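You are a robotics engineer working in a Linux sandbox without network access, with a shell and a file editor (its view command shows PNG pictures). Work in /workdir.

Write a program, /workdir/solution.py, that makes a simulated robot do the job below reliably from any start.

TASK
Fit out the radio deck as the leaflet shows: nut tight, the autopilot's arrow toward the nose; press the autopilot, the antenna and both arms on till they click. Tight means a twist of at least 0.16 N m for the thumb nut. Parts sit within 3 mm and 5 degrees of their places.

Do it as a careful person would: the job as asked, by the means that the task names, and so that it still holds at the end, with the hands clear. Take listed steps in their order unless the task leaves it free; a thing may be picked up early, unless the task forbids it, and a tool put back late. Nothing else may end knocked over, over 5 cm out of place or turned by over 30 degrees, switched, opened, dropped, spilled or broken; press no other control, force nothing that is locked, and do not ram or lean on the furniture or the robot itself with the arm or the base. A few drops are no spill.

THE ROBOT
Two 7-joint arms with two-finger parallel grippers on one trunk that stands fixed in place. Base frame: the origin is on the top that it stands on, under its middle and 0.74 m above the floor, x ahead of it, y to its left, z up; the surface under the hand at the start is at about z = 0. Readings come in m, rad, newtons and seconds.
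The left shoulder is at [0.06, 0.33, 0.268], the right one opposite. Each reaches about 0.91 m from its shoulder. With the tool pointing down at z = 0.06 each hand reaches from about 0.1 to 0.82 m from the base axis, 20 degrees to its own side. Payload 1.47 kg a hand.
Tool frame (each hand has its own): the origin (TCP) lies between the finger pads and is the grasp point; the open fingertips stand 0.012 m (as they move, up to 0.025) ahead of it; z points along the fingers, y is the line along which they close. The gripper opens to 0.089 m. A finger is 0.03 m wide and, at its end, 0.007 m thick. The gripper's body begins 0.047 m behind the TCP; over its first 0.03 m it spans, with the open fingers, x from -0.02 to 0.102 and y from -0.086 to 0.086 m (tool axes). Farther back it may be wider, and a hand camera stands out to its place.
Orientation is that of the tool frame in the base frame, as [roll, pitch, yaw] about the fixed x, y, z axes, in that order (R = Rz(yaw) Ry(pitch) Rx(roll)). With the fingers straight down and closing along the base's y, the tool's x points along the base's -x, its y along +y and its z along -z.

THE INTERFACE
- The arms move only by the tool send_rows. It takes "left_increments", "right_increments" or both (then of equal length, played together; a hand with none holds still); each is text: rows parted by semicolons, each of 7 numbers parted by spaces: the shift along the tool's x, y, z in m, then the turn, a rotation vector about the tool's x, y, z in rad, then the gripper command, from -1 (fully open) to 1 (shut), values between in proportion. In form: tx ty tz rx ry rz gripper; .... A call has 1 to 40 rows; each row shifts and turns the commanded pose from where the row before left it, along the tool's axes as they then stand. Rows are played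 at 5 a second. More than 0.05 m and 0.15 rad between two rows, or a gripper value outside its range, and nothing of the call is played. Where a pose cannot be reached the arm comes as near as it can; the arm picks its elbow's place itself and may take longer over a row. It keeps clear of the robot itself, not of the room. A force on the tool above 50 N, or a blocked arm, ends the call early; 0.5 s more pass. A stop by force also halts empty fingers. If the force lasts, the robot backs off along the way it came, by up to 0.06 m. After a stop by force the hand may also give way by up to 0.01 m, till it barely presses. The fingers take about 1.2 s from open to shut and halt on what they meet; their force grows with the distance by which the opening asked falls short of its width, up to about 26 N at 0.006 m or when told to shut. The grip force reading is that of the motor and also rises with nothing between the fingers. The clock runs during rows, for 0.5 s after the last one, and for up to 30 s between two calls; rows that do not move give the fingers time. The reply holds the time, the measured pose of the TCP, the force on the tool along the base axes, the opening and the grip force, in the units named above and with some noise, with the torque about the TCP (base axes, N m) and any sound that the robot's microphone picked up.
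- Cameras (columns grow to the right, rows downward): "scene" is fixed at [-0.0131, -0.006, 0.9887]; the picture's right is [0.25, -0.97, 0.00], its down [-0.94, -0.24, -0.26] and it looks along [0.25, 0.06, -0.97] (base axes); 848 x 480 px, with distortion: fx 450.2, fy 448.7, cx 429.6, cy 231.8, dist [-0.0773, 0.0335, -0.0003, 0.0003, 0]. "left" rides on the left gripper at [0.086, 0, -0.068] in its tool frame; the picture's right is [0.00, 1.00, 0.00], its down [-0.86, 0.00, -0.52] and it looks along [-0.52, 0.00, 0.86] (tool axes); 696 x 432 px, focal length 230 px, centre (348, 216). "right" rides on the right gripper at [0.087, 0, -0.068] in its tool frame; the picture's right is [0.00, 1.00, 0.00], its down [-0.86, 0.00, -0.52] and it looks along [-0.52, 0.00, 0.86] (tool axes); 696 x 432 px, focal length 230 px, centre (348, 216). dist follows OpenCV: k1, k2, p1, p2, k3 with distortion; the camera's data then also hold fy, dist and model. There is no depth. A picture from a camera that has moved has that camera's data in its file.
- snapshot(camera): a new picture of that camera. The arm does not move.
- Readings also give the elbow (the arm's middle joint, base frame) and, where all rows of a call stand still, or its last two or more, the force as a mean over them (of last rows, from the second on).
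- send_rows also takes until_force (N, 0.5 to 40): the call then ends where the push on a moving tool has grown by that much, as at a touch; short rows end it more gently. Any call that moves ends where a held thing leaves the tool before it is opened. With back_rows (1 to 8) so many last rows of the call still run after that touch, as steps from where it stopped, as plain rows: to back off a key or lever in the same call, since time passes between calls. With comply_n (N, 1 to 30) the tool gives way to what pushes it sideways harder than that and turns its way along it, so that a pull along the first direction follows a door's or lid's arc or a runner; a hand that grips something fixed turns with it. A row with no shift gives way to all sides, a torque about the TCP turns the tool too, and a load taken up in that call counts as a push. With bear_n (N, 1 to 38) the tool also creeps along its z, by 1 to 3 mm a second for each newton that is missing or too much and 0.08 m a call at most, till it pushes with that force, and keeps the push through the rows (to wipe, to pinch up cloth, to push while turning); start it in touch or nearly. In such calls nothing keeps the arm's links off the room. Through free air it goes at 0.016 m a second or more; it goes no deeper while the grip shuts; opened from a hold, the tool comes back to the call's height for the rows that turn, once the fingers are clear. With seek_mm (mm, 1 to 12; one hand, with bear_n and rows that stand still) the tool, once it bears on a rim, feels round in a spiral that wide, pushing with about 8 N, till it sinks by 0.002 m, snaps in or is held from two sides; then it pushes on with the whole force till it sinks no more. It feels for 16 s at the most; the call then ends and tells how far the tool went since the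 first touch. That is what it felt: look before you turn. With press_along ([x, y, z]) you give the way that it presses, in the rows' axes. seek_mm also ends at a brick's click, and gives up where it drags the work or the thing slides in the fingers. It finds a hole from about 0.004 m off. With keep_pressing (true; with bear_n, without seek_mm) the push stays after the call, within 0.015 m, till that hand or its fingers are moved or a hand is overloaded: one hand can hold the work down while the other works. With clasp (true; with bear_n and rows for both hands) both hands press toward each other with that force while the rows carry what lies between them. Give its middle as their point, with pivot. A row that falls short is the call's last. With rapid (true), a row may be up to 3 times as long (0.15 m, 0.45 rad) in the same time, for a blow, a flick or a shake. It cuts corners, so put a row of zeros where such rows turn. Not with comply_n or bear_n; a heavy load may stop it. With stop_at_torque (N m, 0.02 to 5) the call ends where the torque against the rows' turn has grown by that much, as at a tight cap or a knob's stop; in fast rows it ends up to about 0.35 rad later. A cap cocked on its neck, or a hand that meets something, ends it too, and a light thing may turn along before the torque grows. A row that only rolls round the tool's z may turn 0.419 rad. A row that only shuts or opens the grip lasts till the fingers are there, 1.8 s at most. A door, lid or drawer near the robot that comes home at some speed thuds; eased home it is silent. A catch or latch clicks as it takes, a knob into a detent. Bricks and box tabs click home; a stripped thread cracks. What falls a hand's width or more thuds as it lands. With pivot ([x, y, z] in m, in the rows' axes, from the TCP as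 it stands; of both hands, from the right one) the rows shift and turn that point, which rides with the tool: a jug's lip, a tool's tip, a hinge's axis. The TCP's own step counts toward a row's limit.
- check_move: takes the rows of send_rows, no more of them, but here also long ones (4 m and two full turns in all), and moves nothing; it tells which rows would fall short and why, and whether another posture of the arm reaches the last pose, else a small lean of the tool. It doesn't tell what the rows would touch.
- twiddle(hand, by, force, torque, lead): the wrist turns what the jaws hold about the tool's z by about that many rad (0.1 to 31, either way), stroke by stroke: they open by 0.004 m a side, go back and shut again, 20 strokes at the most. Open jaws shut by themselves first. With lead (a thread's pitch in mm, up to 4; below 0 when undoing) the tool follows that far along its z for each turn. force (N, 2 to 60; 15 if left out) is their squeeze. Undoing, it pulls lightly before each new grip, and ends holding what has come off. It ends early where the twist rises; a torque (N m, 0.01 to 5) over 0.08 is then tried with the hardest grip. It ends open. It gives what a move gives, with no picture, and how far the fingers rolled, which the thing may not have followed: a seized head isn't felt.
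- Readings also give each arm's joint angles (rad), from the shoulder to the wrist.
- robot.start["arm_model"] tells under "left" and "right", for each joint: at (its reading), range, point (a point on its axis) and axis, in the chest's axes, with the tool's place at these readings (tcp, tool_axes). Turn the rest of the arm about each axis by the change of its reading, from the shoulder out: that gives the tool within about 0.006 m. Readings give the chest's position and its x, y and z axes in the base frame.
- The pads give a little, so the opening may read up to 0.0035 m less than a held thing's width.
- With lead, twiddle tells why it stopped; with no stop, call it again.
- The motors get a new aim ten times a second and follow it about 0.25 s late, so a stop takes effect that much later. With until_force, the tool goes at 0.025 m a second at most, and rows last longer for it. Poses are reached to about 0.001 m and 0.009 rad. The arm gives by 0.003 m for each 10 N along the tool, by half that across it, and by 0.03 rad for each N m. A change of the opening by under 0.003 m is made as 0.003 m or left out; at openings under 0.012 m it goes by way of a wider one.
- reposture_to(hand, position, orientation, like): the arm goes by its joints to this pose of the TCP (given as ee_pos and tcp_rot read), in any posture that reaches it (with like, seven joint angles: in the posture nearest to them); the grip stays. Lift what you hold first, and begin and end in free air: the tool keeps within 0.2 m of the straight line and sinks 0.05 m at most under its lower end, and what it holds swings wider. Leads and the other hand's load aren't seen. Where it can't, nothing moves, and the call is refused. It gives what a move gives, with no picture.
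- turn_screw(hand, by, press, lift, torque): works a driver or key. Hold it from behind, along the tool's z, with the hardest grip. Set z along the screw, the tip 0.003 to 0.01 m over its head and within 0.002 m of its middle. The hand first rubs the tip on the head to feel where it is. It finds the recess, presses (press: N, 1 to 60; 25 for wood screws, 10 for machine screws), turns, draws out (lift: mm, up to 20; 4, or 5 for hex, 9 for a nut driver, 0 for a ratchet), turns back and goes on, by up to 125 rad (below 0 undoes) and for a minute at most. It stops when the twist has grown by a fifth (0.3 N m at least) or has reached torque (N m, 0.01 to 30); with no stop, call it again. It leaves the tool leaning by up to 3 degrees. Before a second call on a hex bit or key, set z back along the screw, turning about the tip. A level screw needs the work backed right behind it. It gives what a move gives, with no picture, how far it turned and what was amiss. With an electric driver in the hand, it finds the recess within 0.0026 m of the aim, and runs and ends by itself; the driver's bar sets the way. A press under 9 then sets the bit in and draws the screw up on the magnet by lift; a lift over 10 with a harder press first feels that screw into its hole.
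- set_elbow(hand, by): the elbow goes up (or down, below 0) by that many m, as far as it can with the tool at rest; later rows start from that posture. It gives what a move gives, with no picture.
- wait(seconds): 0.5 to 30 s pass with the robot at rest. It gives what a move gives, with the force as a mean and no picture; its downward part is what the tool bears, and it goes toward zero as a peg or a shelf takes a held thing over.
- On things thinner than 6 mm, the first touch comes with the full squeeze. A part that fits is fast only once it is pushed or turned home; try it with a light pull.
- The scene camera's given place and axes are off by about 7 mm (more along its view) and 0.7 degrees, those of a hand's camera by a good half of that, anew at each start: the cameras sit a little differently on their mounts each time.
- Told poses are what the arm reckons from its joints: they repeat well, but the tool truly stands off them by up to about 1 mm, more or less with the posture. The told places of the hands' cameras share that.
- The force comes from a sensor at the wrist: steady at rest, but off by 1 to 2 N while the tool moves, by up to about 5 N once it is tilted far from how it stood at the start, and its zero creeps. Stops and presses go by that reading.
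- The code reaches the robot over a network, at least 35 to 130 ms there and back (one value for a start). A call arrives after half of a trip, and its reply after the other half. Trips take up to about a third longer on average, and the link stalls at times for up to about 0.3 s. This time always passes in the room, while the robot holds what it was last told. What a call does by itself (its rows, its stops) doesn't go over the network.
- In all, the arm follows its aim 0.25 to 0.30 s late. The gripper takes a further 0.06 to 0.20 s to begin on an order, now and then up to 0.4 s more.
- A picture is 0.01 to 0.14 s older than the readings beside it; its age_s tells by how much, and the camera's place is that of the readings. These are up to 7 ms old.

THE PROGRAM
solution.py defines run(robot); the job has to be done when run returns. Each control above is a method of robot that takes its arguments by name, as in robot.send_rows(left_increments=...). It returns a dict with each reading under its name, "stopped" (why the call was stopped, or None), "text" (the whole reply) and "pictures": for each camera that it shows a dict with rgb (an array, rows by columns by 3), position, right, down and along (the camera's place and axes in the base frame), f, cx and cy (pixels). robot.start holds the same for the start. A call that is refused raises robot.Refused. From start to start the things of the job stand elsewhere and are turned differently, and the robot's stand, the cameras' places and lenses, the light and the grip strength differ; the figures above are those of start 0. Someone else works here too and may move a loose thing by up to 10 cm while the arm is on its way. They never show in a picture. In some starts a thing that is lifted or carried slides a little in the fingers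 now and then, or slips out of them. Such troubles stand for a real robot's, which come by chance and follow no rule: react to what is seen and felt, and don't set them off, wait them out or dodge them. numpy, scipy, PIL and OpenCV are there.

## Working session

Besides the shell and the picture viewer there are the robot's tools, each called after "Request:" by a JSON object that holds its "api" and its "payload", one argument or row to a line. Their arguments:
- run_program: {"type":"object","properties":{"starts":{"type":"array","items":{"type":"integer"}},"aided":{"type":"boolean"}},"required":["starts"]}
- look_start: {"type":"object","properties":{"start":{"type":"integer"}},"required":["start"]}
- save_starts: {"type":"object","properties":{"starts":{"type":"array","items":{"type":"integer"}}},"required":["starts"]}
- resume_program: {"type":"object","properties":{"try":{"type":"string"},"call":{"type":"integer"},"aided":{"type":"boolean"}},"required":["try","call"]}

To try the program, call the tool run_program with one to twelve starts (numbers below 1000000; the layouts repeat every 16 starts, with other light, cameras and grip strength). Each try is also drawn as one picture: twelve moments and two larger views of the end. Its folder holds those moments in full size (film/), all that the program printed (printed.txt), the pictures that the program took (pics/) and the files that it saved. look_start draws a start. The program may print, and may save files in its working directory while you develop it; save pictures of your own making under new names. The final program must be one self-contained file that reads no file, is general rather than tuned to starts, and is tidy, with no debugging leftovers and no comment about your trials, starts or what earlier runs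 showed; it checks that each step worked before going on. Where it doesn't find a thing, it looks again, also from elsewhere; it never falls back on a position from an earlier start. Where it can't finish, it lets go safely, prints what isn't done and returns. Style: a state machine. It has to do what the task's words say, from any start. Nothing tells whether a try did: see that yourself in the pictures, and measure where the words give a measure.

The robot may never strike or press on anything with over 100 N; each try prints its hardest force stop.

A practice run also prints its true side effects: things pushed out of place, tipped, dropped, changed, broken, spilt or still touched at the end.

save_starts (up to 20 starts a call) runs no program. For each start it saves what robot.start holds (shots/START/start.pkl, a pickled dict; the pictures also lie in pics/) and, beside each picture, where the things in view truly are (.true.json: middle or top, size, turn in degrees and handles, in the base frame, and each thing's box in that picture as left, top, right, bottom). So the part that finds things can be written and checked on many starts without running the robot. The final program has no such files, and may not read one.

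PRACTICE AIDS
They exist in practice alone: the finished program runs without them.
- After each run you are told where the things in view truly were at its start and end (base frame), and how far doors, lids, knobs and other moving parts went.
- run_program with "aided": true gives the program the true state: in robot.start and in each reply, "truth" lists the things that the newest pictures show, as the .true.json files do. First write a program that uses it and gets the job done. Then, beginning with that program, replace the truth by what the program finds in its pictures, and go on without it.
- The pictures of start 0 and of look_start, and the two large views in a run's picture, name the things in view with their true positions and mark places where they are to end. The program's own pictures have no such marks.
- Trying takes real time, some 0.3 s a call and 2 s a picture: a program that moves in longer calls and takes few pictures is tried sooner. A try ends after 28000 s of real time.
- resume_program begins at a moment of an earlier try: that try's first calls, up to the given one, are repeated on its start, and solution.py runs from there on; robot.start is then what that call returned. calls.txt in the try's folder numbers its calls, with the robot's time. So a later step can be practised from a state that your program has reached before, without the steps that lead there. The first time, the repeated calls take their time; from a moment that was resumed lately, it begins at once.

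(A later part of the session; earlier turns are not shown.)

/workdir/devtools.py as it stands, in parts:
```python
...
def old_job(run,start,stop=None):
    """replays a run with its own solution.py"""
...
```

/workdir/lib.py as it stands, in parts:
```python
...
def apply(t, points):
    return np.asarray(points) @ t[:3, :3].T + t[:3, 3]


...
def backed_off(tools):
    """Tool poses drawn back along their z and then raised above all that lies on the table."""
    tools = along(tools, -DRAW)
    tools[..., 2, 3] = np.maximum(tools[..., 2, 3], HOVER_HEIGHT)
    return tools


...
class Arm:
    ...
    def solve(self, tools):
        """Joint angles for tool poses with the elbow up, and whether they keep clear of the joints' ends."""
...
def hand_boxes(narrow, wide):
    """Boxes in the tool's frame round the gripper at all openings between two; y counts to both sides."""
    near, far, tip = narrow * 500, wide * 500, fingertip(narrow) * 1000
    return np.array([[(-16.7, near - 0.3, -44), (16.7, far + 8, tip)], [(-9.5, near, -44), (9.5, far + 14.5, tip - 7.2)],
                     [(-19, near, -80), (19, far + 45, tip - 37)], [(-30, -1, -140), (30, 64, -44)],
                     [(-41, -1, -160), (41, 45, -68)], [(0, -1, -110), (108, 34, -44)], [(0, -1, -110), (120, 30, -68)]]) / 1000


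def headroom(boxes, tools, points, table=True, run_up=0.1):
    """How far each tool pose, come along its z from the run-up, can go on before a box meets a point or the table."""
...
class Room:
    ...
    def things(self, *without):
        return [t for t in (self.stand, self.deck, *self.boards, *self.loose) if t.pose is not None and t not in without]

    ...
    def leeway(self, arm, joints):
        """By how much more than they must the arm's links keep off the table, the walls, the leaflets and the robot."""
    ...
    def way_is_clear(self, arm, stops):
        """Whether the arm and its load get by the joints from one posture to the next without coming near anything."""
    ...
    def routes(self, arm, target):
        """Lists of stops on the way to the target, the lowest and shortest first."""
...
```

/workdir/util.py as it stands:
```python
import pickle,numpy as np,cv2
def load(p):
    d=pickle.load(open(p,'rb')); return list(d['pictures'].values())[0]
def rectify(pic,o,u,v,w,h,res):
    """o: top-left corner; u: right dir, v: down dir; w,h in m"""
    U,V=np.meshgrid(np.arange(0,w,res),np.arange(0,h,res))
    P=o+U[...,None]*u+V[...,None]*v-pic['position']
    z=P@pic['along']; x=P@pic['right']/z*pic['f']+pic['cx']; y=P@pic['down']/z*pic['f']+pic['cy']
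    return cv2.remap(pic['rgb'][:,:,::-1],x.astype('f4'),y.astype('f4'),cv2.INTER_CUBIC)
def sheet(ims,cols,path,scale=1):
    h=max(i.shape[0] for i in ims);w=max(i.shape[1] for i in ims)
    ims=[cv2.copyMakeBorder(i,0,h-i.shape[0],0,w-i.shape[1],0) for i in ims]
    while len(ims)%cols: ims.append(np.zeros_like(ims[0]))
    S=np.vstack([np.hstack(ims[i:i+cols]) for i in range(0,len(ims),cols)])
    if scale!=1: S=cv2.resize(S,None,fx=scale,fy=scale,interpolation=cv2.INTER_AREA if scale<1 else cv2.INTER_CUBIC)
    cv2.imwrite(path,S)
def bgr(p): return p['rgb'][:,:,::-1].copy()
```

```bash
cd /workdir && W=220 ./lg 25 36 "STEP antenna" 60
```

```text
==== STEP antenna
move left 9.1 [0.5047 0.3766 0.0042] tip [ 3.   0.  49.9] z [1. 0. 0.] 0.042 0.006 0.006 [0. 0. 0.]
  #239 rp l t=541.4 p=[0.4098, 0.2386, 0.1751] f=[-0.2, 0.1, 0.2] w=0.0888
  #240 rp l t=542.8 p=[0.5066, 0.3518, 0.1199] f=[-0.2, -0.3, 0.4] w=0.0888
  #241 sr l t=544.3 p=[0.5064, 0.3515, 0.1197] f=[0.0, -0.2, 0.4] w=0.054
hover [ 0.2 -0.3 -0.1] [-0.   0.  -0.2] sup 0.97 agr 0.52 px 2312 share 1.00 sd [0.1 0.2 0.4]
  #243 sr l n=4 {'until_force': 6} t=546.9 p=[0.5055, 0.3515, 0.0794] f=[0.2, -0.2, 0.2] w=0.054
hover [-0.2 -0.4  0.1] [-0.   0.   0.1] sup 1.00 agr 0.53 px 3712 share 1.00 sd [0.1 0.2 0.3]
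  #245 sr l n=4 {'until_force': 6} t=549.5 p=[0.5058, 0.3507, 0.0414] f=[0.0, 0.0, 0.6] w=0.054
  #246 sr l t=551.5 p=[0.5057, 0.3507, 0.0415] f=[-0.3, -0.2, 0.8] w=0.042
  #247 sr l n=2 {'until_force': 12} t=552.9 p=[0.5055, 0.3505, 0.0559] f=[-0.3, -0.2, -0.2] w=0.042
  #248 sr l t=554.6 p=[0.5057, 0.3504, 0.1258] f=[0.2, -0.8, -0.1] w=0.042
  #249 rp l t=556.0 p=[0.4977, 0.3374, 0.1254] f=[0.1, 0.0, 0.0] w=0.042
  loose [-0.4  0.4 -0.1] [ 0.  -0.  -0.1] sup 0.97 agr 0.37 px 6608 share 1.00 sd [0.2 0.1 0.4] sd turn 0.6 
in hand [-0.2  0.4 -0.4] [ 0.  -0.  -0.1] sup 0.97
  #251 sr l n=5 {'until_force': 6} t=559.9 p=[0.4973, 0.3369, 0.0539] f=[0.2, 0.3, 0.3] w=0.042
  #252 sr l n=11 {'until_force': 2.5} t=562.3 p=[0.4975, 0.337, 0.0409] f=[0.3, -0.2, 0.9] w=0.042 stopped in row 9 (left hand): TOUCH
set down height 0.8
  #253 sr l t=563.5 p=[0.4975, 0.3369, 0.0408] f=[0.4, 0.0, 0.4] w=0.0537
  #254 sr l t=565.6 p=[0.5, 0.3533, 0.1192] f=[0.1, 0.2, 0.3] w=0.0537
  #255 sr l t=567.0 p=[0.5002, 0.3533, 0.1193] f=[0.2, -0.1, 0.3] w=0.0888
  #256 rp l t=570.9 p=[0.4998, 0.3499, 0.1598] f=[0.3, -0.3, 0.8] w=0.0885
  #258 rp l t=574.0 p=[0.4998, 0.3504, 0.1597] f=[0.1, -0.3, 0.2] w=0.0888
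  #260 rp l t=577.2 p=[0.4996, 0.3504, 0.1601] f=[-0.1, -0.1, 0.1] w=0.0888
antenna  at [0.5359 0.1842 0.0212] up -0.00 score 442 agree 0.41 support 0.40 px 4305 share 0.65
antenna  at [ 0.6085  0.2268 -0.    ] up 1.00 score 475 agree 0.32 support 0.27 px 10940 share 0.82
antenna  at [0.5036 0.3771 0.0043] up 0.35 score 2034 agree 0.51 support 0.99 px 4026 share 1.00
move left 3.3 final tip [ 3.5  0.  46.4] z [ 0.7071  0.     -0.7071] 0.042 0.006 0.003 [0. 0. 0.]
TROUBLE the hand does not get over it
move left 5.6 final tip [ 3.5  0.  46.4] z [ 0.7071  0.     -0.7071] 0.042 0.006 0.003 [0. 0. 0.]
TROUBLE the hand does not get over it
move left 6.3 final tip [ 3.5  0.  46.4] z [ 0.7071  0.     -0.7071] 0.042 0.006 0.003 [0. 0. 0.]
TROUBLE the hand does not get over it
drag left [0.4932 0.3344 0.0672] z [ 0.  0. -1.] x [1. 0. 0.] by [-0.01    0.0173  0.    ]
  #262 rp l t=591.4 p=[0.4928, 0.3341, 0.1199] f=[-0.1, -0.1, 0.3] w=0.0888
  #263 sr l t=593.6 p=[0.4928, 0.3342, 0.1199] f=[0.0, 0.0, 0.4] w=0.0
  #264 sr l n=4 {'until_force': 5} t=596.1 p=[0.4926, 0.3345, 0.0751] f=[-0.4, -0.2, 0.4] w=0.0
  #265 sr l n=6 {'until_force': 2} t=598.0 p=[0.493, 0.3341, 0.0677] f=[0.0, -0.1, 0.7] w=0.0 stopped in row 6 (left hand): TOUCH
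  #266 sr l n=10 {'bear_n': 7, 'press_along': [-0.0, -0.0, 1.0]} t=600.7 p=[0.4831, 0.3517, 0.0598] f=[0.0, 0.0, 0.5] w=0.0
  #267 rp l t=601.5 p=[0.4835, 0.3515, 0.0602] f=[-0.1, -0.1, 0.4] w=0.0
  #268 sr l t=603.4 p=[0.4835, 0.3517, 0.1202] f=[-0.1, -0.5, 0.1] w=0.0
  #269 sr l t=605.4 p=[0.4835, 0.3517, 0.1199] f=[-0.1, -0.4, 0.0] w=0.0885
  #270 rp l t=608.2 p=[0.4875, 0.368, 0.1599] f=[-0.1, -0.2, 0.1] w=0.0885
  #272 rp l t=611.3 p=[0.4874, 0.368, 0.1595] f=[-0.6, -0.2, 0.6] w=0.0885
  #274 rp l t=614.4 p=[0.4871, 0.368, 0.1601] f=[-0.4, -0.1, 0.6] w=0.0885
antenna  at [0.648  0.1849 0.0042] up 0.35 score 143 agree 0.40 support 0.55 px 865 share 0.96
antenna  at [0.6412 0.5734 0.0212] up -0.00 score 535 agree 0.41 support 0.53 px 3357 share 0.68
antenna  at [0.5421 0.185  0.0042] up 0.35 score 257 agree 0.34 support 0.34 px 3756 share 1.00
antenna  at [0.504  0.3773 0.0042] up 0.35 score 2177 agree 0.54 support 0.99 px 4079 share 1.00
move left 8.6 final tip [ 3.5  0.  46.4] z [ 0.7071  0.     -0.7071] 0.042 0.006 0.003 [0. 0. 0.]
TROUBLE the hand does not get over it
move left 8.7 [ 0.2465 -0.1334  0.0042] tip [ 2.9  0.  49.1] z [ 0.9659  0.     -0.2588] 0.042 0.006 0.006 [0. 0. 0.]
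  #276 rp l t=622.8 p=[0.4944, 0.3374, 0.1197] f=[-0.1, -0.3, 0.5] w=0.0885
  #277 sr l t=624.5 p=[0.4944, 0.3375, 0.1198] f=[-0.1, -0.2, 0.4] w=0.0543
hover [ 0.3 -0.3 -0.1] [-0.   0.  -0.1] sup 0.88 agr 0.55 px 2016 share 1.00 sd [0.2 0.3 0.4]
  #279 sr l n=4 {'until_force': 6} t=627.0 p=[0.494, 0.3367, 0.0794] f=[-0.1, -0.5, 0.3] w=0.0543
hover [-0.1 -0.2  0. ] [-0.   0.  -0.2] sup 0.87 agr 0.52 px 3188 share 1.00 sd [0.1 0.2 0.3]
  #281 sr l n=4 {'until_force': 6} t=629.7 p=[0.4931, 0.3333, 0.0415] f=[-0.2, -0.5, 0.4] w=0.0543
  #282 sr l t=631.1 p=[0.4932, 0.3334, 0.0416] f=[-0.2, -0.5, 0.7] w=0.0411
  #283 sr l n=2 {'until_force': 12} t=632.5 p=[0.4932, 0.3334, 0.0559] f=[-0.2, 0.2, 0.3] w=0.0411
```

```bash
cd /workdir && cat > dev/x.py <<'EOF'
from devtools import *
j,m=old_job(25,36,262)
room=j.room; arm=j.left
for a,t in room.failures:
    tgt=m.backed_off(t)
    joints,good=arm.solve([tgt])
    print('tool',t[:3,3].round(3),t[:3,2].round(2),t[:3,0].round(2),'good',good,'lee',room.leeway(arm,joints),joints.round(2))
    berth=np.array([-1,1])[:,None]*0.006
    for th in room.things(room.stand):
        pts=m.apply(th.pose,th.shape.cloud)
        for op in (arm.opening,0.054):
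            boxes=m.hand_boxes(0.011,op)*((1,0,1),(1,1,1))
            h=m.headroom(boxes+berth,tgt[None],pts,run_up=0)
            if h[0]<0.02: print('  ',th.kind.name,op,h)
    print('  clutter',m.headroom(boxes+berth,tgt[None],room.clutter,run_up=0))
    for k,route in enumerate(room.routes(arm,tgt)):
        js,g=arm.solve(route)
        if k<3: print('   route',k,g,room.way_is_clear(arm,[arm.joints,*js]))
EOF
./py dev/x.py; grep -c refused runs/025_start36/log.txt;  grep -i refus runs/025_start36/log.txt | head -5 | cut -c1-250
```

```text
tool [0.491 0.324 0.038] [ 0.1   0.4  -0.91] [0.21 0.88 0.42] good [ True] lee [0.0487] [[ 0.23  0.04  0.    2.37 -0.6   0.83  1.99]]
   leaflet 0.0888 [-0.0468]
  clutter [0.0898]
   route 0 [ True] False
   route 1 [ True  True] False
   route 2 [ True  True  True  True] False
tool [0.491 0.324 0.038] [ 0.1   0.4  -0.91] [-0.21 -0.88 -0.42] good [ True] lee [0.0486] [[ 0.23  0.04  0.    2.37 -0.6   0.83 -1.15]]
   leaflet 0.0888 [-0.0468]
  clutter [0.0898]
   route 0 [ True] False
   route 1 [ True  True] False
   route 2 [ True  True  True  True] False
tool [0.491 0.324 0.038] [ 0.1   0.4  -0.91] [0.21 0.88 0.42] good [ True] lee [0.0487] [[ 0.23  0.04  0.    2.37 -0.6   0.83  1.99]]
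   leaflet 0.0888 [-0.0468]
  clutter [0.0898]
   route 0 [ True] False
   route 1 [ True  True] False
   route 2 [ True  True  True  True] False
0
```

```bash
cd /workdir && for f in runs/02[45]_start*/log.txt; do echo $(basename $(dirname $f)) $(grep "twiddle height" $f | cut -c15-) "|" $(grep "fitted thumb" $f | cut -c18-75); done; grep twiddle runs/025_start37/log.txt | cut -c1-420
```

```text
024_start21 |
024_start22 [0.9 0.7 2.5] [ 0.6 0.9 -1.5] [ 0.4 1.3 -2.2] | [-0.4 -0.2 -1.8] [-0.5 -1.8 -0.4] sup 0.94 agr 0.38 px 131 [-0.1 -0.6 -1.5] [-0.6 -2.1 0.3] sup 0.91 agr 0.39 px 292
024_start23 [ 1. -0.9 7.6] [ 1. -0.7 4.6] [ 1. -0.9 2.3] | [-0.4 -0.1 -0.7] [-0.7 -2.3 -0.2] sup 0.97 agr 0.37 px 107 [-0.2 0.1 -0.8] [-0.1 -1.3 1.2] sup 0.97 agr 0.40 px 251
024_start24 [-0.4 1.3 2.9] [-0.4 1.5 1.2] [0.2 1.6 0.4] | [ 0.4 -0.2 -0.7] [-0.2 -1.7 -1. ] sup 0.93 agr 0.37 px 122 [ 0.3 -0.1 -0.8] [-0.1 -1.1 -1.9] sup 0.91 agr 0.42 px 278
024_start25 [0.3 0.7 2.3] [ 0.6 0.9 -0. ] [0.7 0.7 0.1] | [-0.3 -0.1 -0.7] [ 0.9 -1.7 1.3] sup 0.96 agr 0.39 px 118 [ 0.1 -0.1 -0.7] [-0.4 -1.9 1.9] sup 0.89 agr 0.46 px 258
024_start26 [ 0. -1.1 1.9] [-0.3 -1.1 -1.1] [ 0.2 -1.3 -2.6] | [ 0.1 -0. -0.6] [-0.3 -1.7 0.3] sup 0.96 agr 0.43 px 120 [ 0.2 0.1 -0.7] [-1.3 -1.6 -0.1] sup 0.94 agr 0.47 px 258
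024_start27 [-0.2 -0.4 2. ] [ 0.5 -1. -1.3] [-0.8 -0.3 -2. ] | [ 0.1 -0.3 -0.4] [ 0.1 0.2 -0.4] sup 0.98 agr 0.37 px 124 [-0.2 -0.4 -1. ] [-0.3 0.3 -1.1] sup 0.91 agr 0.46 px 256
024_start28 [0.4 1.2 2.3] [ 0. 1.7 -1.6] [ 0.4 1.2 -3.1] | [ 0. 0.2 -1.3] [ 0.7 0.5 -0.1] sup 0.76 agr 0.40 px 130 [ 0.2 0.1 -1.3] [-0.1 -1.5 2.1] sup 0.91 agr 0.40 px 283
025_start29 [-0.3 -0.2 1.9] [-0. -0.7 -1. ] [ 0.2 -0.6 -2.7] | [ 0.1 0.6 -1.4] [ 0.5 -1. -0.3] sup 0.88 agr 0.34 px 128 [-0. 0. -1.6] [-0.3 -0.7 -0.5] sup 0.96 agr 0.39 px 256
025_start30 [-0.6 -1.1 7.5] [-0.2 -0.9 5.2] [-0.4 -1.2 3.2] | [-0.3 0.1 -1.7] [ 0.2 -2.3 -0.1] sup 1.00 agr 0.38 px 114 [ 0.5 -0.2 -1.3] [-0.4 -2.5 2.1] sup 0.89 agr 0.39 px 269
025_start31 [-0.3 1.5 3. ] [ 0.3 1.3 -0.6] [-0. 1.7 -1. ] | [-0.1 -0.5 -0.3] [-1.5 -0.2 0.5] sup 0.90 agr 0.38 px 122 [-0.1 0. -0.4] [-0.1 -1.5 1.1] sup 0.97 agr 0.42 px 269
025_start32 [-0.5 -0.2 9.3] [-0.1 -0.8 6. ] [-0.4 -1.1 4.7] | [-0.5 0.3 -1.7] [ 0.9 -1.9 0.6] sup 0.93 agr 0.37 px 125 [ 0.2 -0.2 -1.3] [-0.2 -3. -1.6] sup 0.91 agr 0.38 px 308
025_start33 [-1.1 0.6 3.6] [-1.1 0.5 0.9] [-1. 0.5 -0.3] | [-0. -0.3 -1. ] [-0.2 -2.5 0.6] sup 0.76 agr 0.41 px 113 [-0. -0.1 -1.3] [-0.1 0.5 0.5] sup 0.90 agr 0.43 px 233
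025_start34 [-1. -1. 3.] [-0. -1. 1.3] [-0.5 -0.4 1.2] | [ 0.4 0.1 -0.6] [-1.3 2.5 0.2] sup 0.95 agr 0.41 px 138 [ 0.6 0.2 -0.4] [ 0.3 -1.7 3.4] sup 0.92 agr 0.42 px 316
025_start35 [-0.3 1.4 5. ] [-0.7 1.9 1.9] [-0.2 1.4 0.6] | [-0.2 0.3 -1.5] [-0.4 0.3 -0.4] sup 0.98 agr 0.35 px 111 [ 0.4 0.2 -0.8] [-0.2 -3. -0.2] sup 0.92 agr 0.38 px 252
025_start36 [-0.1 -1.3 2.2] [ 0.1 -1.5 0.2] [-0.7 -1.1 -0.9] | [ 0.2 -0.1 -0.5] [-0. 0. 1.1] sup 0.94 agr 0.37 px 132 [ 0.2 -0.2 -0.5] [-1.3 -1.3 1.8] sup 0.94 agr 0.41 px 300
025_start37 [0.3 0.8 2.5] [ 0.5 0.6 -1.1] [ 0.6 0.4 -3. ] | [-0.1 -0.2 -1.1] [-0.4 -1.1 0. ] sup 0.92 agr 0.40 px 126 [-0.3 0. -1.5] [-0.5 -0.5 -0.5] sup 0.96 agr 0.43 px 274
  #158 twiddle l n=1 {'by': 25, 'force': 15, 'torque': 0.22, 'lead': 1.5} t=335.6 p=[0.3532, 0.0897, 0.0868] f=[-0.1, 0.0, 0.1] w=0.038 q3=0.176  | fingers rolled: 18.326 strokes: 7
twiddle height [0.3 0.8 2.5]
  #159 twiddle l n=1 {'by': 25, 'force': 15, 'torque': 0.22, 'lead': 1.5} t=398.7 p=[0.3534, 0.0895, 0.0832] f=[-0.2, 0.0, 0.2] w=0.038 q3=0.244  | fingers rolled: 15.708 strokes: 6
twiddle height [ 0.5  0.6 -1.1]
  #160 twiddle l n=1 {'by': 25, 'force': 15, 'torque': 0.22, 'lead': 1.5} t=434.2 p=[0.3535, 0.0893, 0.0813] f=[0.2, -0.2, 0.4] w=0.0372 q3=0.316 the twist at the wrist rose to the torque asked for | fingers rolled: 4.328 strokes: 4 stopped: the twist at the wrist rose to the torque asked for
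twiddle height [ 0.6  0.4 -3. ]
```

```bash
cd /workdir && grep -h "^fitted" runs/02[45]_start*/log.txt | sed 's/[][]/ /g' | awk '{n=$2; i=3; if ($3 !~ /^-?[0-9]/) {n=n"_"$3; i=4}; d=sqrt($i^2+$(i+1)^2+$(i+2)^2); a=sqrt($(i+3)^2+$(i+4)^2+$(i+5)^2); s=$(i+7); if (d>1.6||a>3||s<0.72) print n, d, a, s, $(i+13)}' | sort; grep -h "^fitted" runs/02[45]_start*/log.txt | wc -l
```

```text
antenna 0.866025 2.20454 0.68 0.98
antenna 1.74642 2.83019 0.95 0.76
antenna 1.81108 1.10454 0.94 0.97
autopilot 1.66733 4.7392 0.78 0.98
autopilot 2.86531 3.57071 0.87 1.00
autopilot 4.07063 3.22645 0.82 1.00
battery 1.67631 0.360555 0.80 1.00
battery 1.88149 0.67082 0.98 0.98
battery 2.06398 0.608276 0.96 0.98
battery 2.20454 0.67082 0.98 1.00
battery 2.46171 1.16619 0.91 0.94
battery 2.46577 1.06301 0.86 1.00
battery 2.46779 0.469042 0.93 0.94
battery 2.55343 0.538516 0.95 0.95
battery 2.9 0.7 0.92 0.97
battery 2.94279 0.5 0.94 1.00
servo 1.88149 1.26886 0.98 0.46
servo_arm 0.6 3.6524 0.98 1.00
servo_arm 0.640312 4.49889 0.96 0.91
servo_arm 0.748331 3.67287 0.90 1.00
servo_arm 0.948683 5.83866 0.99 1.00
servo_arm 1.07238 3.06431 0.94 1.00
servo_arm 1.45945 5.29339 1.00 1.00
servo_arm 1.64317 1.96469 1.00 1.00
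servo_arm 1.64317 2.05913 0.96 1.00
servo_arm 1.72916 3.89487 0.93 1.00
servo_arm 1.75499 0.848528 1.00 1.00
servo_arm 1.75499 3.1686 0.90 1.00
servo_arm 1.87883 4.55522 0.90 1.00
servo_arm 1.93132 2.21585 1.00 1.00
servo_arm 2.03961 1.11803 0.96 1.00
servo_arm 2.06398 3.99249 0.96 1.00
servo_arm 2.09045 2.63818 0.90 1.00
servo_arm 2.19317 4.4911 0.98 1.00
servo_arm 2.31084 3.68917 1.00 1.00
servo_arm 2.34307 3.97744 1.00 1.00
servo_arm 2.37908 4.58912 0.98 1.00
servo_arm 2.4779 4.36692 0.98 1.00
servo_arm 2.92746 5.1 0.96 1.00
thumb_nut 0.748331 3.81314 0.92 1.00
thumb_nut 0.916515 3.0133 0.92 1.00
thumb_nut 1.33041 3.40588 0.91 1.00
thumb_nut 1.40712 3.28938 0.89 1.00
thumb_nut 1.61864 2.20454 0.91 1.00
thumb_nut 1.72916 2.31084 1.00 1.00
thumb_nut 1.79722 2.18632 0.93 1.00
thumb_nut 1.85472 1.9105 0.94 1.00
301
```

```bash
cd /workdir && for f in runs/02[45]_start*/log.txt; do awk -v f=$(basename $(dirname $f)) '/^STATE/{st=$2} /^fitted/{l=$0; gsub(/[][]/," ",l); split(l,w," "); i=3; if (w[3] !~ /^-?[0-9]/) i=4; d=sqrt(w[i]^2+w[i+1]^2+w[i+2]^2); a=sqrt(w[i+3]^2+w[i+4]^2+w[i+5]^2); if (d>2.3||a>3.9||prev) print f, st, substr($0,8,120); prev=(d>2.7||a>4.5)} /TROUBLE it does not sit/{print f,$0}' $f; done
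```

```text
024_start22 inspect servo arm [-0.1  1.7  1.8] [-4.3 -0.7 -0.3] sup 0.98 agr 0.54 px 675 share 1.00 sd [0.2 1.5 2. ]
024_start22 inspect servo arm [ 0.1 -0.4  1.4] [-0.5  2.9 -4.4] sup 1.00 agr 0.57 px 692 share 1.00 sd [0.3 1.4 2.1]
024_start22 inspect servo arm [0.1 0.5 0.8] [-0.3 -2.2 -5.4] sup 0.99 agr 0.58 px 1670 share 1.00 sd [0.2 0.3 0.3]
024_start22 TROUBLE it does not sit in its place
024_start22 inspect servo arm [0.5 0.7 1.4] [ 0.8 -1.8  0.6] sup 0.96 agr 0.56 px 729 share 1.00 sd [0.2 1.3 2. ]
024_start22 inspect battery [-2.2 -0.2 -1.1] [ 0.3  0.3 -0.2] sup 0.93 agr 0.26 px 3896 share 0.94 sd [1.  0.2 0.6]
024_start22 finish battery [-2.4  0.4 -0.4] [-1.   0.3 -0.2] sup 0.86 agr 0.42 px 9396 share 1.00 sd [0.2 0.2 0.3]
024_start24 inspect servo arm [ 0.  -1.6  1.5] [4.4 0.  0.9] sup 0.98 agr 0.46 px 692 share 1.00 sd [0.3 1.4 2. ]
024_start24 inspect battery [-1.9 -0.7 -1.4] [-1.  -0.6  0. ] sup 0.91 agr 0.40 px 3824 share 0.94 sd [1.  0.2 0.6]
024_start24 inspect autopilot [1.9 0.  3.6] [ 0.8 -3.1 -0.4] sup 0.82 agr 0.50 px 3608 share 1.00 sd [0.4 0.3 0.9]
024_start24 inspect autopilot [ 0.3 -0.   0.2] [-1.2 -0.8 -0.2] sup 0.87 agr 0.45 px 7998 share 1.00 sd [0.2 0.1 0.3]
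024_start25 inspect servo arm [ 0.1 -1.6  1.3] [3.9 0.8 0.3] sup 0.96 agr 0.49 px 642 share 1.00 sd [0.4 1.4 2. ]
024_start26 inspect autopilot [ 0.3 -1.3  1. ] [-4.6 -0.7  0.9] sup 0.78 agr 0.22 px 2712 share 0.98 sd [0.3 1.5 0.8]
024_start26 inspect autopilot [0.3 0.3 0.6] [-0.1 -0.3  0.3] sup 0.81 agr 0.47 px 7461 share 1.00 sd [0.2 0.1 0.2]
024_start28 inspect servo arm [ 0.  -1.8  1.5] [3.9 0.6 0.5] sup 1.00 agr 0.46 px 694 share 1.00 sd [0.2 1.4 2. ]
024_start28 inspect battery [-1.8 -0.2 -1.8] [ 0.4 -0.3  0.2] sup 0.95 agr 0.40 px 3968 share 0.95 sd [0.8 0.2 0.6]
025_start29 inspect servo arm [ 0.6 -1.3  1.9] [ 4.4 -1.1  0.7] sup 0.98 agr 0.54 px 698 share 1.00 sd [0.2 1.4 2. ]
025_start29 inspect servo arm [0.4 0.3 1.4] [-0.2  0.2  1.4] sup 0.94 agr 0.51 px 1551 share 1.00 sd [0.2 0.2 0.4]
025_start29 finish servo arm [0.6 0.2 0.1] [-1.4 -4.2  0.8] sup 0.96 agr 0.42 px 1573 share 0.91 sd [0.2 0.3 0.5]
025_start30 inspect servo arm [ 0.1 -0.7  2.2] [-0.8 -3.6 -0.1] sup 1.00 agr 0.63 px 651 share 1.00 sd [0.2 1.4 2.1]
025_start30 inspect battery [-2.   0.  -2.1] [ 0.2 -0.6  0.3] sup 0.92 agr 0.43 px 4036 share 0.97 sd [0.8 0.2 0.7]
025_start30 inspect battery [-1.  -0.2 -0.8] [-1.7 -1.1 -0.1] sup 0.87 agr 0.45 px 10184 share 1.00 sd [0.1 0.1 0.2]
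025_start32 inspect servo arm [ 0.7 -1.8  2.2] [ 4.9 -1.4 -0.2] sup 0.96 agr 0.52 px 753 share 1.00 sd [0.2 1.4 1.9]
025_start32 inspect servo arm [0.5 0.6 0.9] [-1.  -2.2 -0.4] sup 0.98 agr 0.52 px 1753 share 1.00 sd [0.2 0.2 0.3]
025_start32 inspect battery [-2.   0.5 -2.1] [ 0.3  0.4 -0. ] sup 0.94 agr 0.43 px 4732 share 1.00 sd [0.5 0.2 0.6]
025_start32 inspect battery [-0.4  0.4 -0.5] [-1.5 -0.6 -0.1] sup 0.81 agr 0.40 px 11240 share 1.00 sd [0.2 0.1 0.2]
025_start36 inspect autopilot [-1.2  0.1  2.6] [-0.7  3.5 -0.1] sup 0.87 agr 0.53 px 3792 share 1.00 sd [0.2 0.3 0.7]
025_start36 inspect autopilot [-0.4 -0.1  0.8] [-1.4  0.3  0.1] sup 0.81 agr 0.46 px 8264 share 1.00 sd [0.1 0.1 0.2]
025_start37 inspect servo arm [ 0.4 -1.6  0.9] [ 4.5 -0.5  0.5] sup 0.90 agr 0.50 px 666 share 1.00 sd [0.2 1.4 1.9]
025_start37 inspect servo arm [0.5 0.2 0.1] [-0.1 -0.7  0.4] sup 0.97 agr 0.53 px 1591 share 1.00 sd [0.2 0.2 0.3]
```

```bash
cd /workdir && ls; ls tries 2>/dev/null | tail -3; d=$(ls -d */025_start37 | grep -v ^runs | head -1); echo $d; ls $d runs/025_start37 | head -40; tail -5 runs/025_start37/printed.txt | cut -c1-300
```

```text
__pycache__
bak
build.py
cache
dev
devtools.py
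devwrap.py
edit.py
ev
lg
lib.py
mkpre
old
pics
py
runs
shots
solution.py
src
start0
util.py
view

calls.txt
film
film.png
log.txt
pics
printed.txt
rec.pkl
solution.py
autopilot: the autopilot slipped out of the fingers
The radio deck is fitted out.
```

```bash
cd /workdir && for f in runs/02[45]_start*/log.txt; do awk -v f=$(basename $(dirname $f)) '/^STATE/{st=$2} /^fitted (servo arm|battery|clamp|autop)/&&st=="finish"{l=$0; gsub(/[][]/," ",l); split(l,w," "); i=3; if (w[3] !~ /^-?[0-9]/) i=4; o=o sprintf(" %s(%s %s %s y%s)",substr(w[i-1],1,3),w[i],w[i+1],w[i+2],w[i+5])} END{print f,o}' $f; done; W=200 ./lg 24 22 "STEP battery" 45 | tail -28
```

```text
024_start21 
024_start22  bar(-0.5 -1.3 -0.4 y-0.7) arm(-0.3 -0.5 0.9 y-0.7) arm(-0.3 -0.7 1. y0.4) bat(-2.4 0.4 -0.4 y-0.2) aut(-0.7 -0.9 0.3 y-0.2)
024_start23  bar(0.2 0.9 -0.7 y-0.7) arm(0.1 0.1 0.9 y-0.3) arm(-0.2 0.8 0.5 y0.1) bat(0.5 -0. 0.1 y-0.1) aut(0.1 0.1 0.3 y0.)
024_start24  bar(0.1 1.1 -0.4 y0.1) arm(0.7 -0.8 0.9 y-0.6) arm(0.4 0.1 0.9 y0.2) bat(-1.2 -0.5 -0.3 y0.) aut(0.3 -0. 0.3 y0.1)
024_start25  bar(-0.1 0.3 -1. y-0.3) arm(-0.4 -0.4 0.6 y0.1) arm(0.2 -0. 0.5 y-0.2) bat(-0.6 0.3 -0.3 y-0.) aut(-0.3 0.3 0.3 y-0.2)
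024_start26  bar(0.7 0.5 -1.2 y-0.2) arm(-0.3 0.6 0.5 y0.4) arm(-1.3 0.9 0.7 y-1.4) bat(-0.5 0.1 0. y0.1) aut(0.3 0.3 0.8 y-0.2)
024_start27  bar(0.2 -1. -0.6 y-0.5) arm(-0.2 0.1 0.4 y0.) arm(-0.3 0. 0.1 y-0.1) bat(-0.5 -0.1 -0.5 y-0.1) aut(-0.1 0.5 0.6 y0.)
024_start28  bar(-0.1 -0.1 -0.7 y-0.4) arm(-0.1 -0.4 0.9 y0.1) arm(0.2 0.4 0.6 y0.2) bat(-0. 0.1 0.1 y-0.1) aut(-0.4 0.6 0.5 y0.2)
025_start29  bar(-0.1 -0. -1.5 y-0.4) arm(-0.4 -0.2 0.4 y-0.3) arm(0.6 0.2 0.1 y0.8) bat(0.6 0.6 -0.6 y-0.2) aut(0.2 0.1 -0.4 y-0.2)
025_start30  bar(1. 0. -1. y-0.7) arm(0.3 -0.1 0.8 y0.6) arm(0.2 1. 0.9 y0.1) bat(-0.6 0.1 -0.2 y0.) aut(0.3 -0.4 0.2 y0.1)
025_start31  bar(0.2 -0.2 -0.1 y-0.1) arm(0. -0.3 0.6 y-0.2) arm(-0. 0. 0.5 y-0.3) bat(-0.6 -0.8 -0.3 y-0.1) aut(-0.2 0.2 0.3 y0.2)
025_start32  bar(0.6 -0.3 -0.8 y-0.8) arm(0.4 -0.1 0.9 y0.9) arm(0.4 0.6 0.8 y0.1) bat(-0.6 0.2 0.2 y-0.1) aut(-0. 0. -0.1 y0.2)
025_start33  bar(0.5 -0.4 -1.2 y-0.4) arm(-0. -0.6 0.3 y-0.6) arm(-0.7 -0.2 0.4 y-0.5) bat(0.1 -0.5 -0.5 y-0.1) aut(0. -0.1 0.2 y0.)
025_start34  bar(1. 0.3 -0.5 y-0.8) arm(0.5 0.2 1.3 y-0.8) arm(1. 0.4 1.1 y-0.3) bat(-0.3 0.8 0.2 y-0.1) aut(-0.1 0.5 0.6 y0.)
025_start35  bar(0.9 0.1 0.2 y-0.4) arm(0.2 -0.4 1.5 y-0.1) arm(-0.6 -0.4 1.6 y-0.6) bat(0.4 -0.5 0.3 y-0.1) aut(-0. 0. 0.7 y-0.2)
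025_start36  bar(0.8 -0.2 -0.1 y-0.3) arm(0.5 0.3 1.2 y0.1) arm(0.3 0.6 1.3 y0.5) bat(-1. 0.4 -0.1 y-0.2) aut(-0.6 0.3 0.5 y0.2)
025_start37  bar(1. -0.5 -0.8 y-0.5) arm(0.2 -0.6 0.1 y-0.2) arm(0.3 0. -0.5 y0.6) bat(-0.6 -0.8 -0.3 y-0.4) aut(-0.1 0.2 0.3 y-0.1)
  loose [-1.  -0.   0.7] [ 0.2 -0.5  0.1] sup 0.84 agr 0.31 px 6888 share 1.00 sd [0.4 0.1 0.4] sd turn 0.4 
in hand [-0. -0. -0.] [-0.  -0.1 -0.1] sup 0.86
  #294 sr l n=1 {'until_force': 6} t=640.1 p=[0.3207, 0.1824, 0.0761] f=[0.0, 0.0, -0.3] w=0.034
  #295 sr l n=5 {'until_force': 5} t=641.4 p=[0.3211, 0.1828, 0.0721] f=[-0.5, 0.4, 1.4] w=0.034 stopped in row 4 (left hand): TOUCH
height [0.3 0.1 7.3]
  #296 sr l n=14 {'bear_n': 8, 'press_along': [0.5028108900266792, 0.0061250231702311055, 0.8643747410479691], 'comply_n': 1.5} t=644.9 p=[0.3188, 0.1839, 0.0651] f=[-0.1, -0.1, -0.2] w=0.034
slide height [-2.   1.2  0.3]
  #297 sr l t=646.1 p=[0.3188, 0.1839, 0.065] f=[0.0, -0.1, 0.4] w=0.04
  #298 rp l t=647.0 p=[0.3187, 0.1839, 0.065] f=[-0.1, -0.4, 0.5] w=0.04
  #299 sr l t=648.9 p=[0.3418, 0.1833, 0.1201] f=[0.0, 0.1, 0.3] w=0.0404
fitted battery [-2.2 -0.2 -1.1] [ 0.3  0.3 -0.2] sup 0.93 agr 0.26 px 3896 share 0.94 sd [1.  0.2 0.6]
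==== STEP autopilot
move left 1.5 final tip [3.7 0.  6.4] z [ 0.2588  0.     -0.9659] 0.036 0.006 0.003 [0. 0. 0.]
  #301 rp l t=651.2 p=[0.2683, 0.3454, 0.12] f=[0.3, 0.5, 0.5] w=0.04
  #302 sr l t=652.2 p=[0.2693, 0.3444, 0.1199] f=[0.4, 0.4, 0.4] w=0.048
hover [ 0.5 -0.8 -0.1] [ 0. -0.  0.] sup 0.97 agr 0.60 px 2895 share 1.00 sd [0.2 0.2 0.4]
  #304 sr l n=6 {'until_force': 6} t=655.7 p=[0.2667, 0.3412, 0.0593] f=[-0.1, 0.2, 0.6] w=0.048
hover [ 0.3  0.1 -0.1] [ 0.  -0.   0.1] sup 0.97 agr 0.59 px 4568 share 1.00 sd [0.2 0.2 0.3]
  #306 sr l n=4 {'until_force': 6} t=658.1 p=[0.2613, 0.3359, 0.029] f=[0.4, 0.1, 0.4] w=0.048
  #307 sr l t=659.6 p=[0.2614, 0.3359, 0.0292] f=[0.6, 0.0, 1.0] w=0.036
  #308 sr l n=2 {'until_force': 12} t=661.0 p=[0.2613, 0.3362, 0.0447] f=[0.1, 0.5, -0.1] w=0.036
  #309 sr l t=662.7 p=[0.2615, 0.3364, 0.1145] f=[0.3, 0.5, 0.1] w=0.036
  #310 rp l t=666.7 p=[0.3089, 0.1237, 0.1138] f=[0.2, 0.7, -0.4] w=0.036
deck [ 0.6  0.5 -0.3] [ 0.  0. -0.] sup 0.94 agr 0.49 px 42975 share 0.76 sd [0.1 0.1 0.1]
  loose [ 0.5 -0.2 -0.1] [-0.2  0.5 -0.8] sup 0.90 agr 0.49 px 6592 share 1.00 sd [0.3 0.2 0.3] sd turn 0.4 
in hand [ 0.1 -0.4  0.3] [ 0.   0.1 -0.4] sup 0.95
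  #312 sr l n=3 {'until_force': 6} t=669.4 p=[0.3094, 0.1246, 0.076] f=[-0.1, 0.9, -0.3] w=0.036
deck [ 0.7  0.9 -0.6] [ 0.   0.  -0.1] sup 0.90 agr 0.43 px 54684 share 0.72 sd [0.1 0.1 0.1]
```

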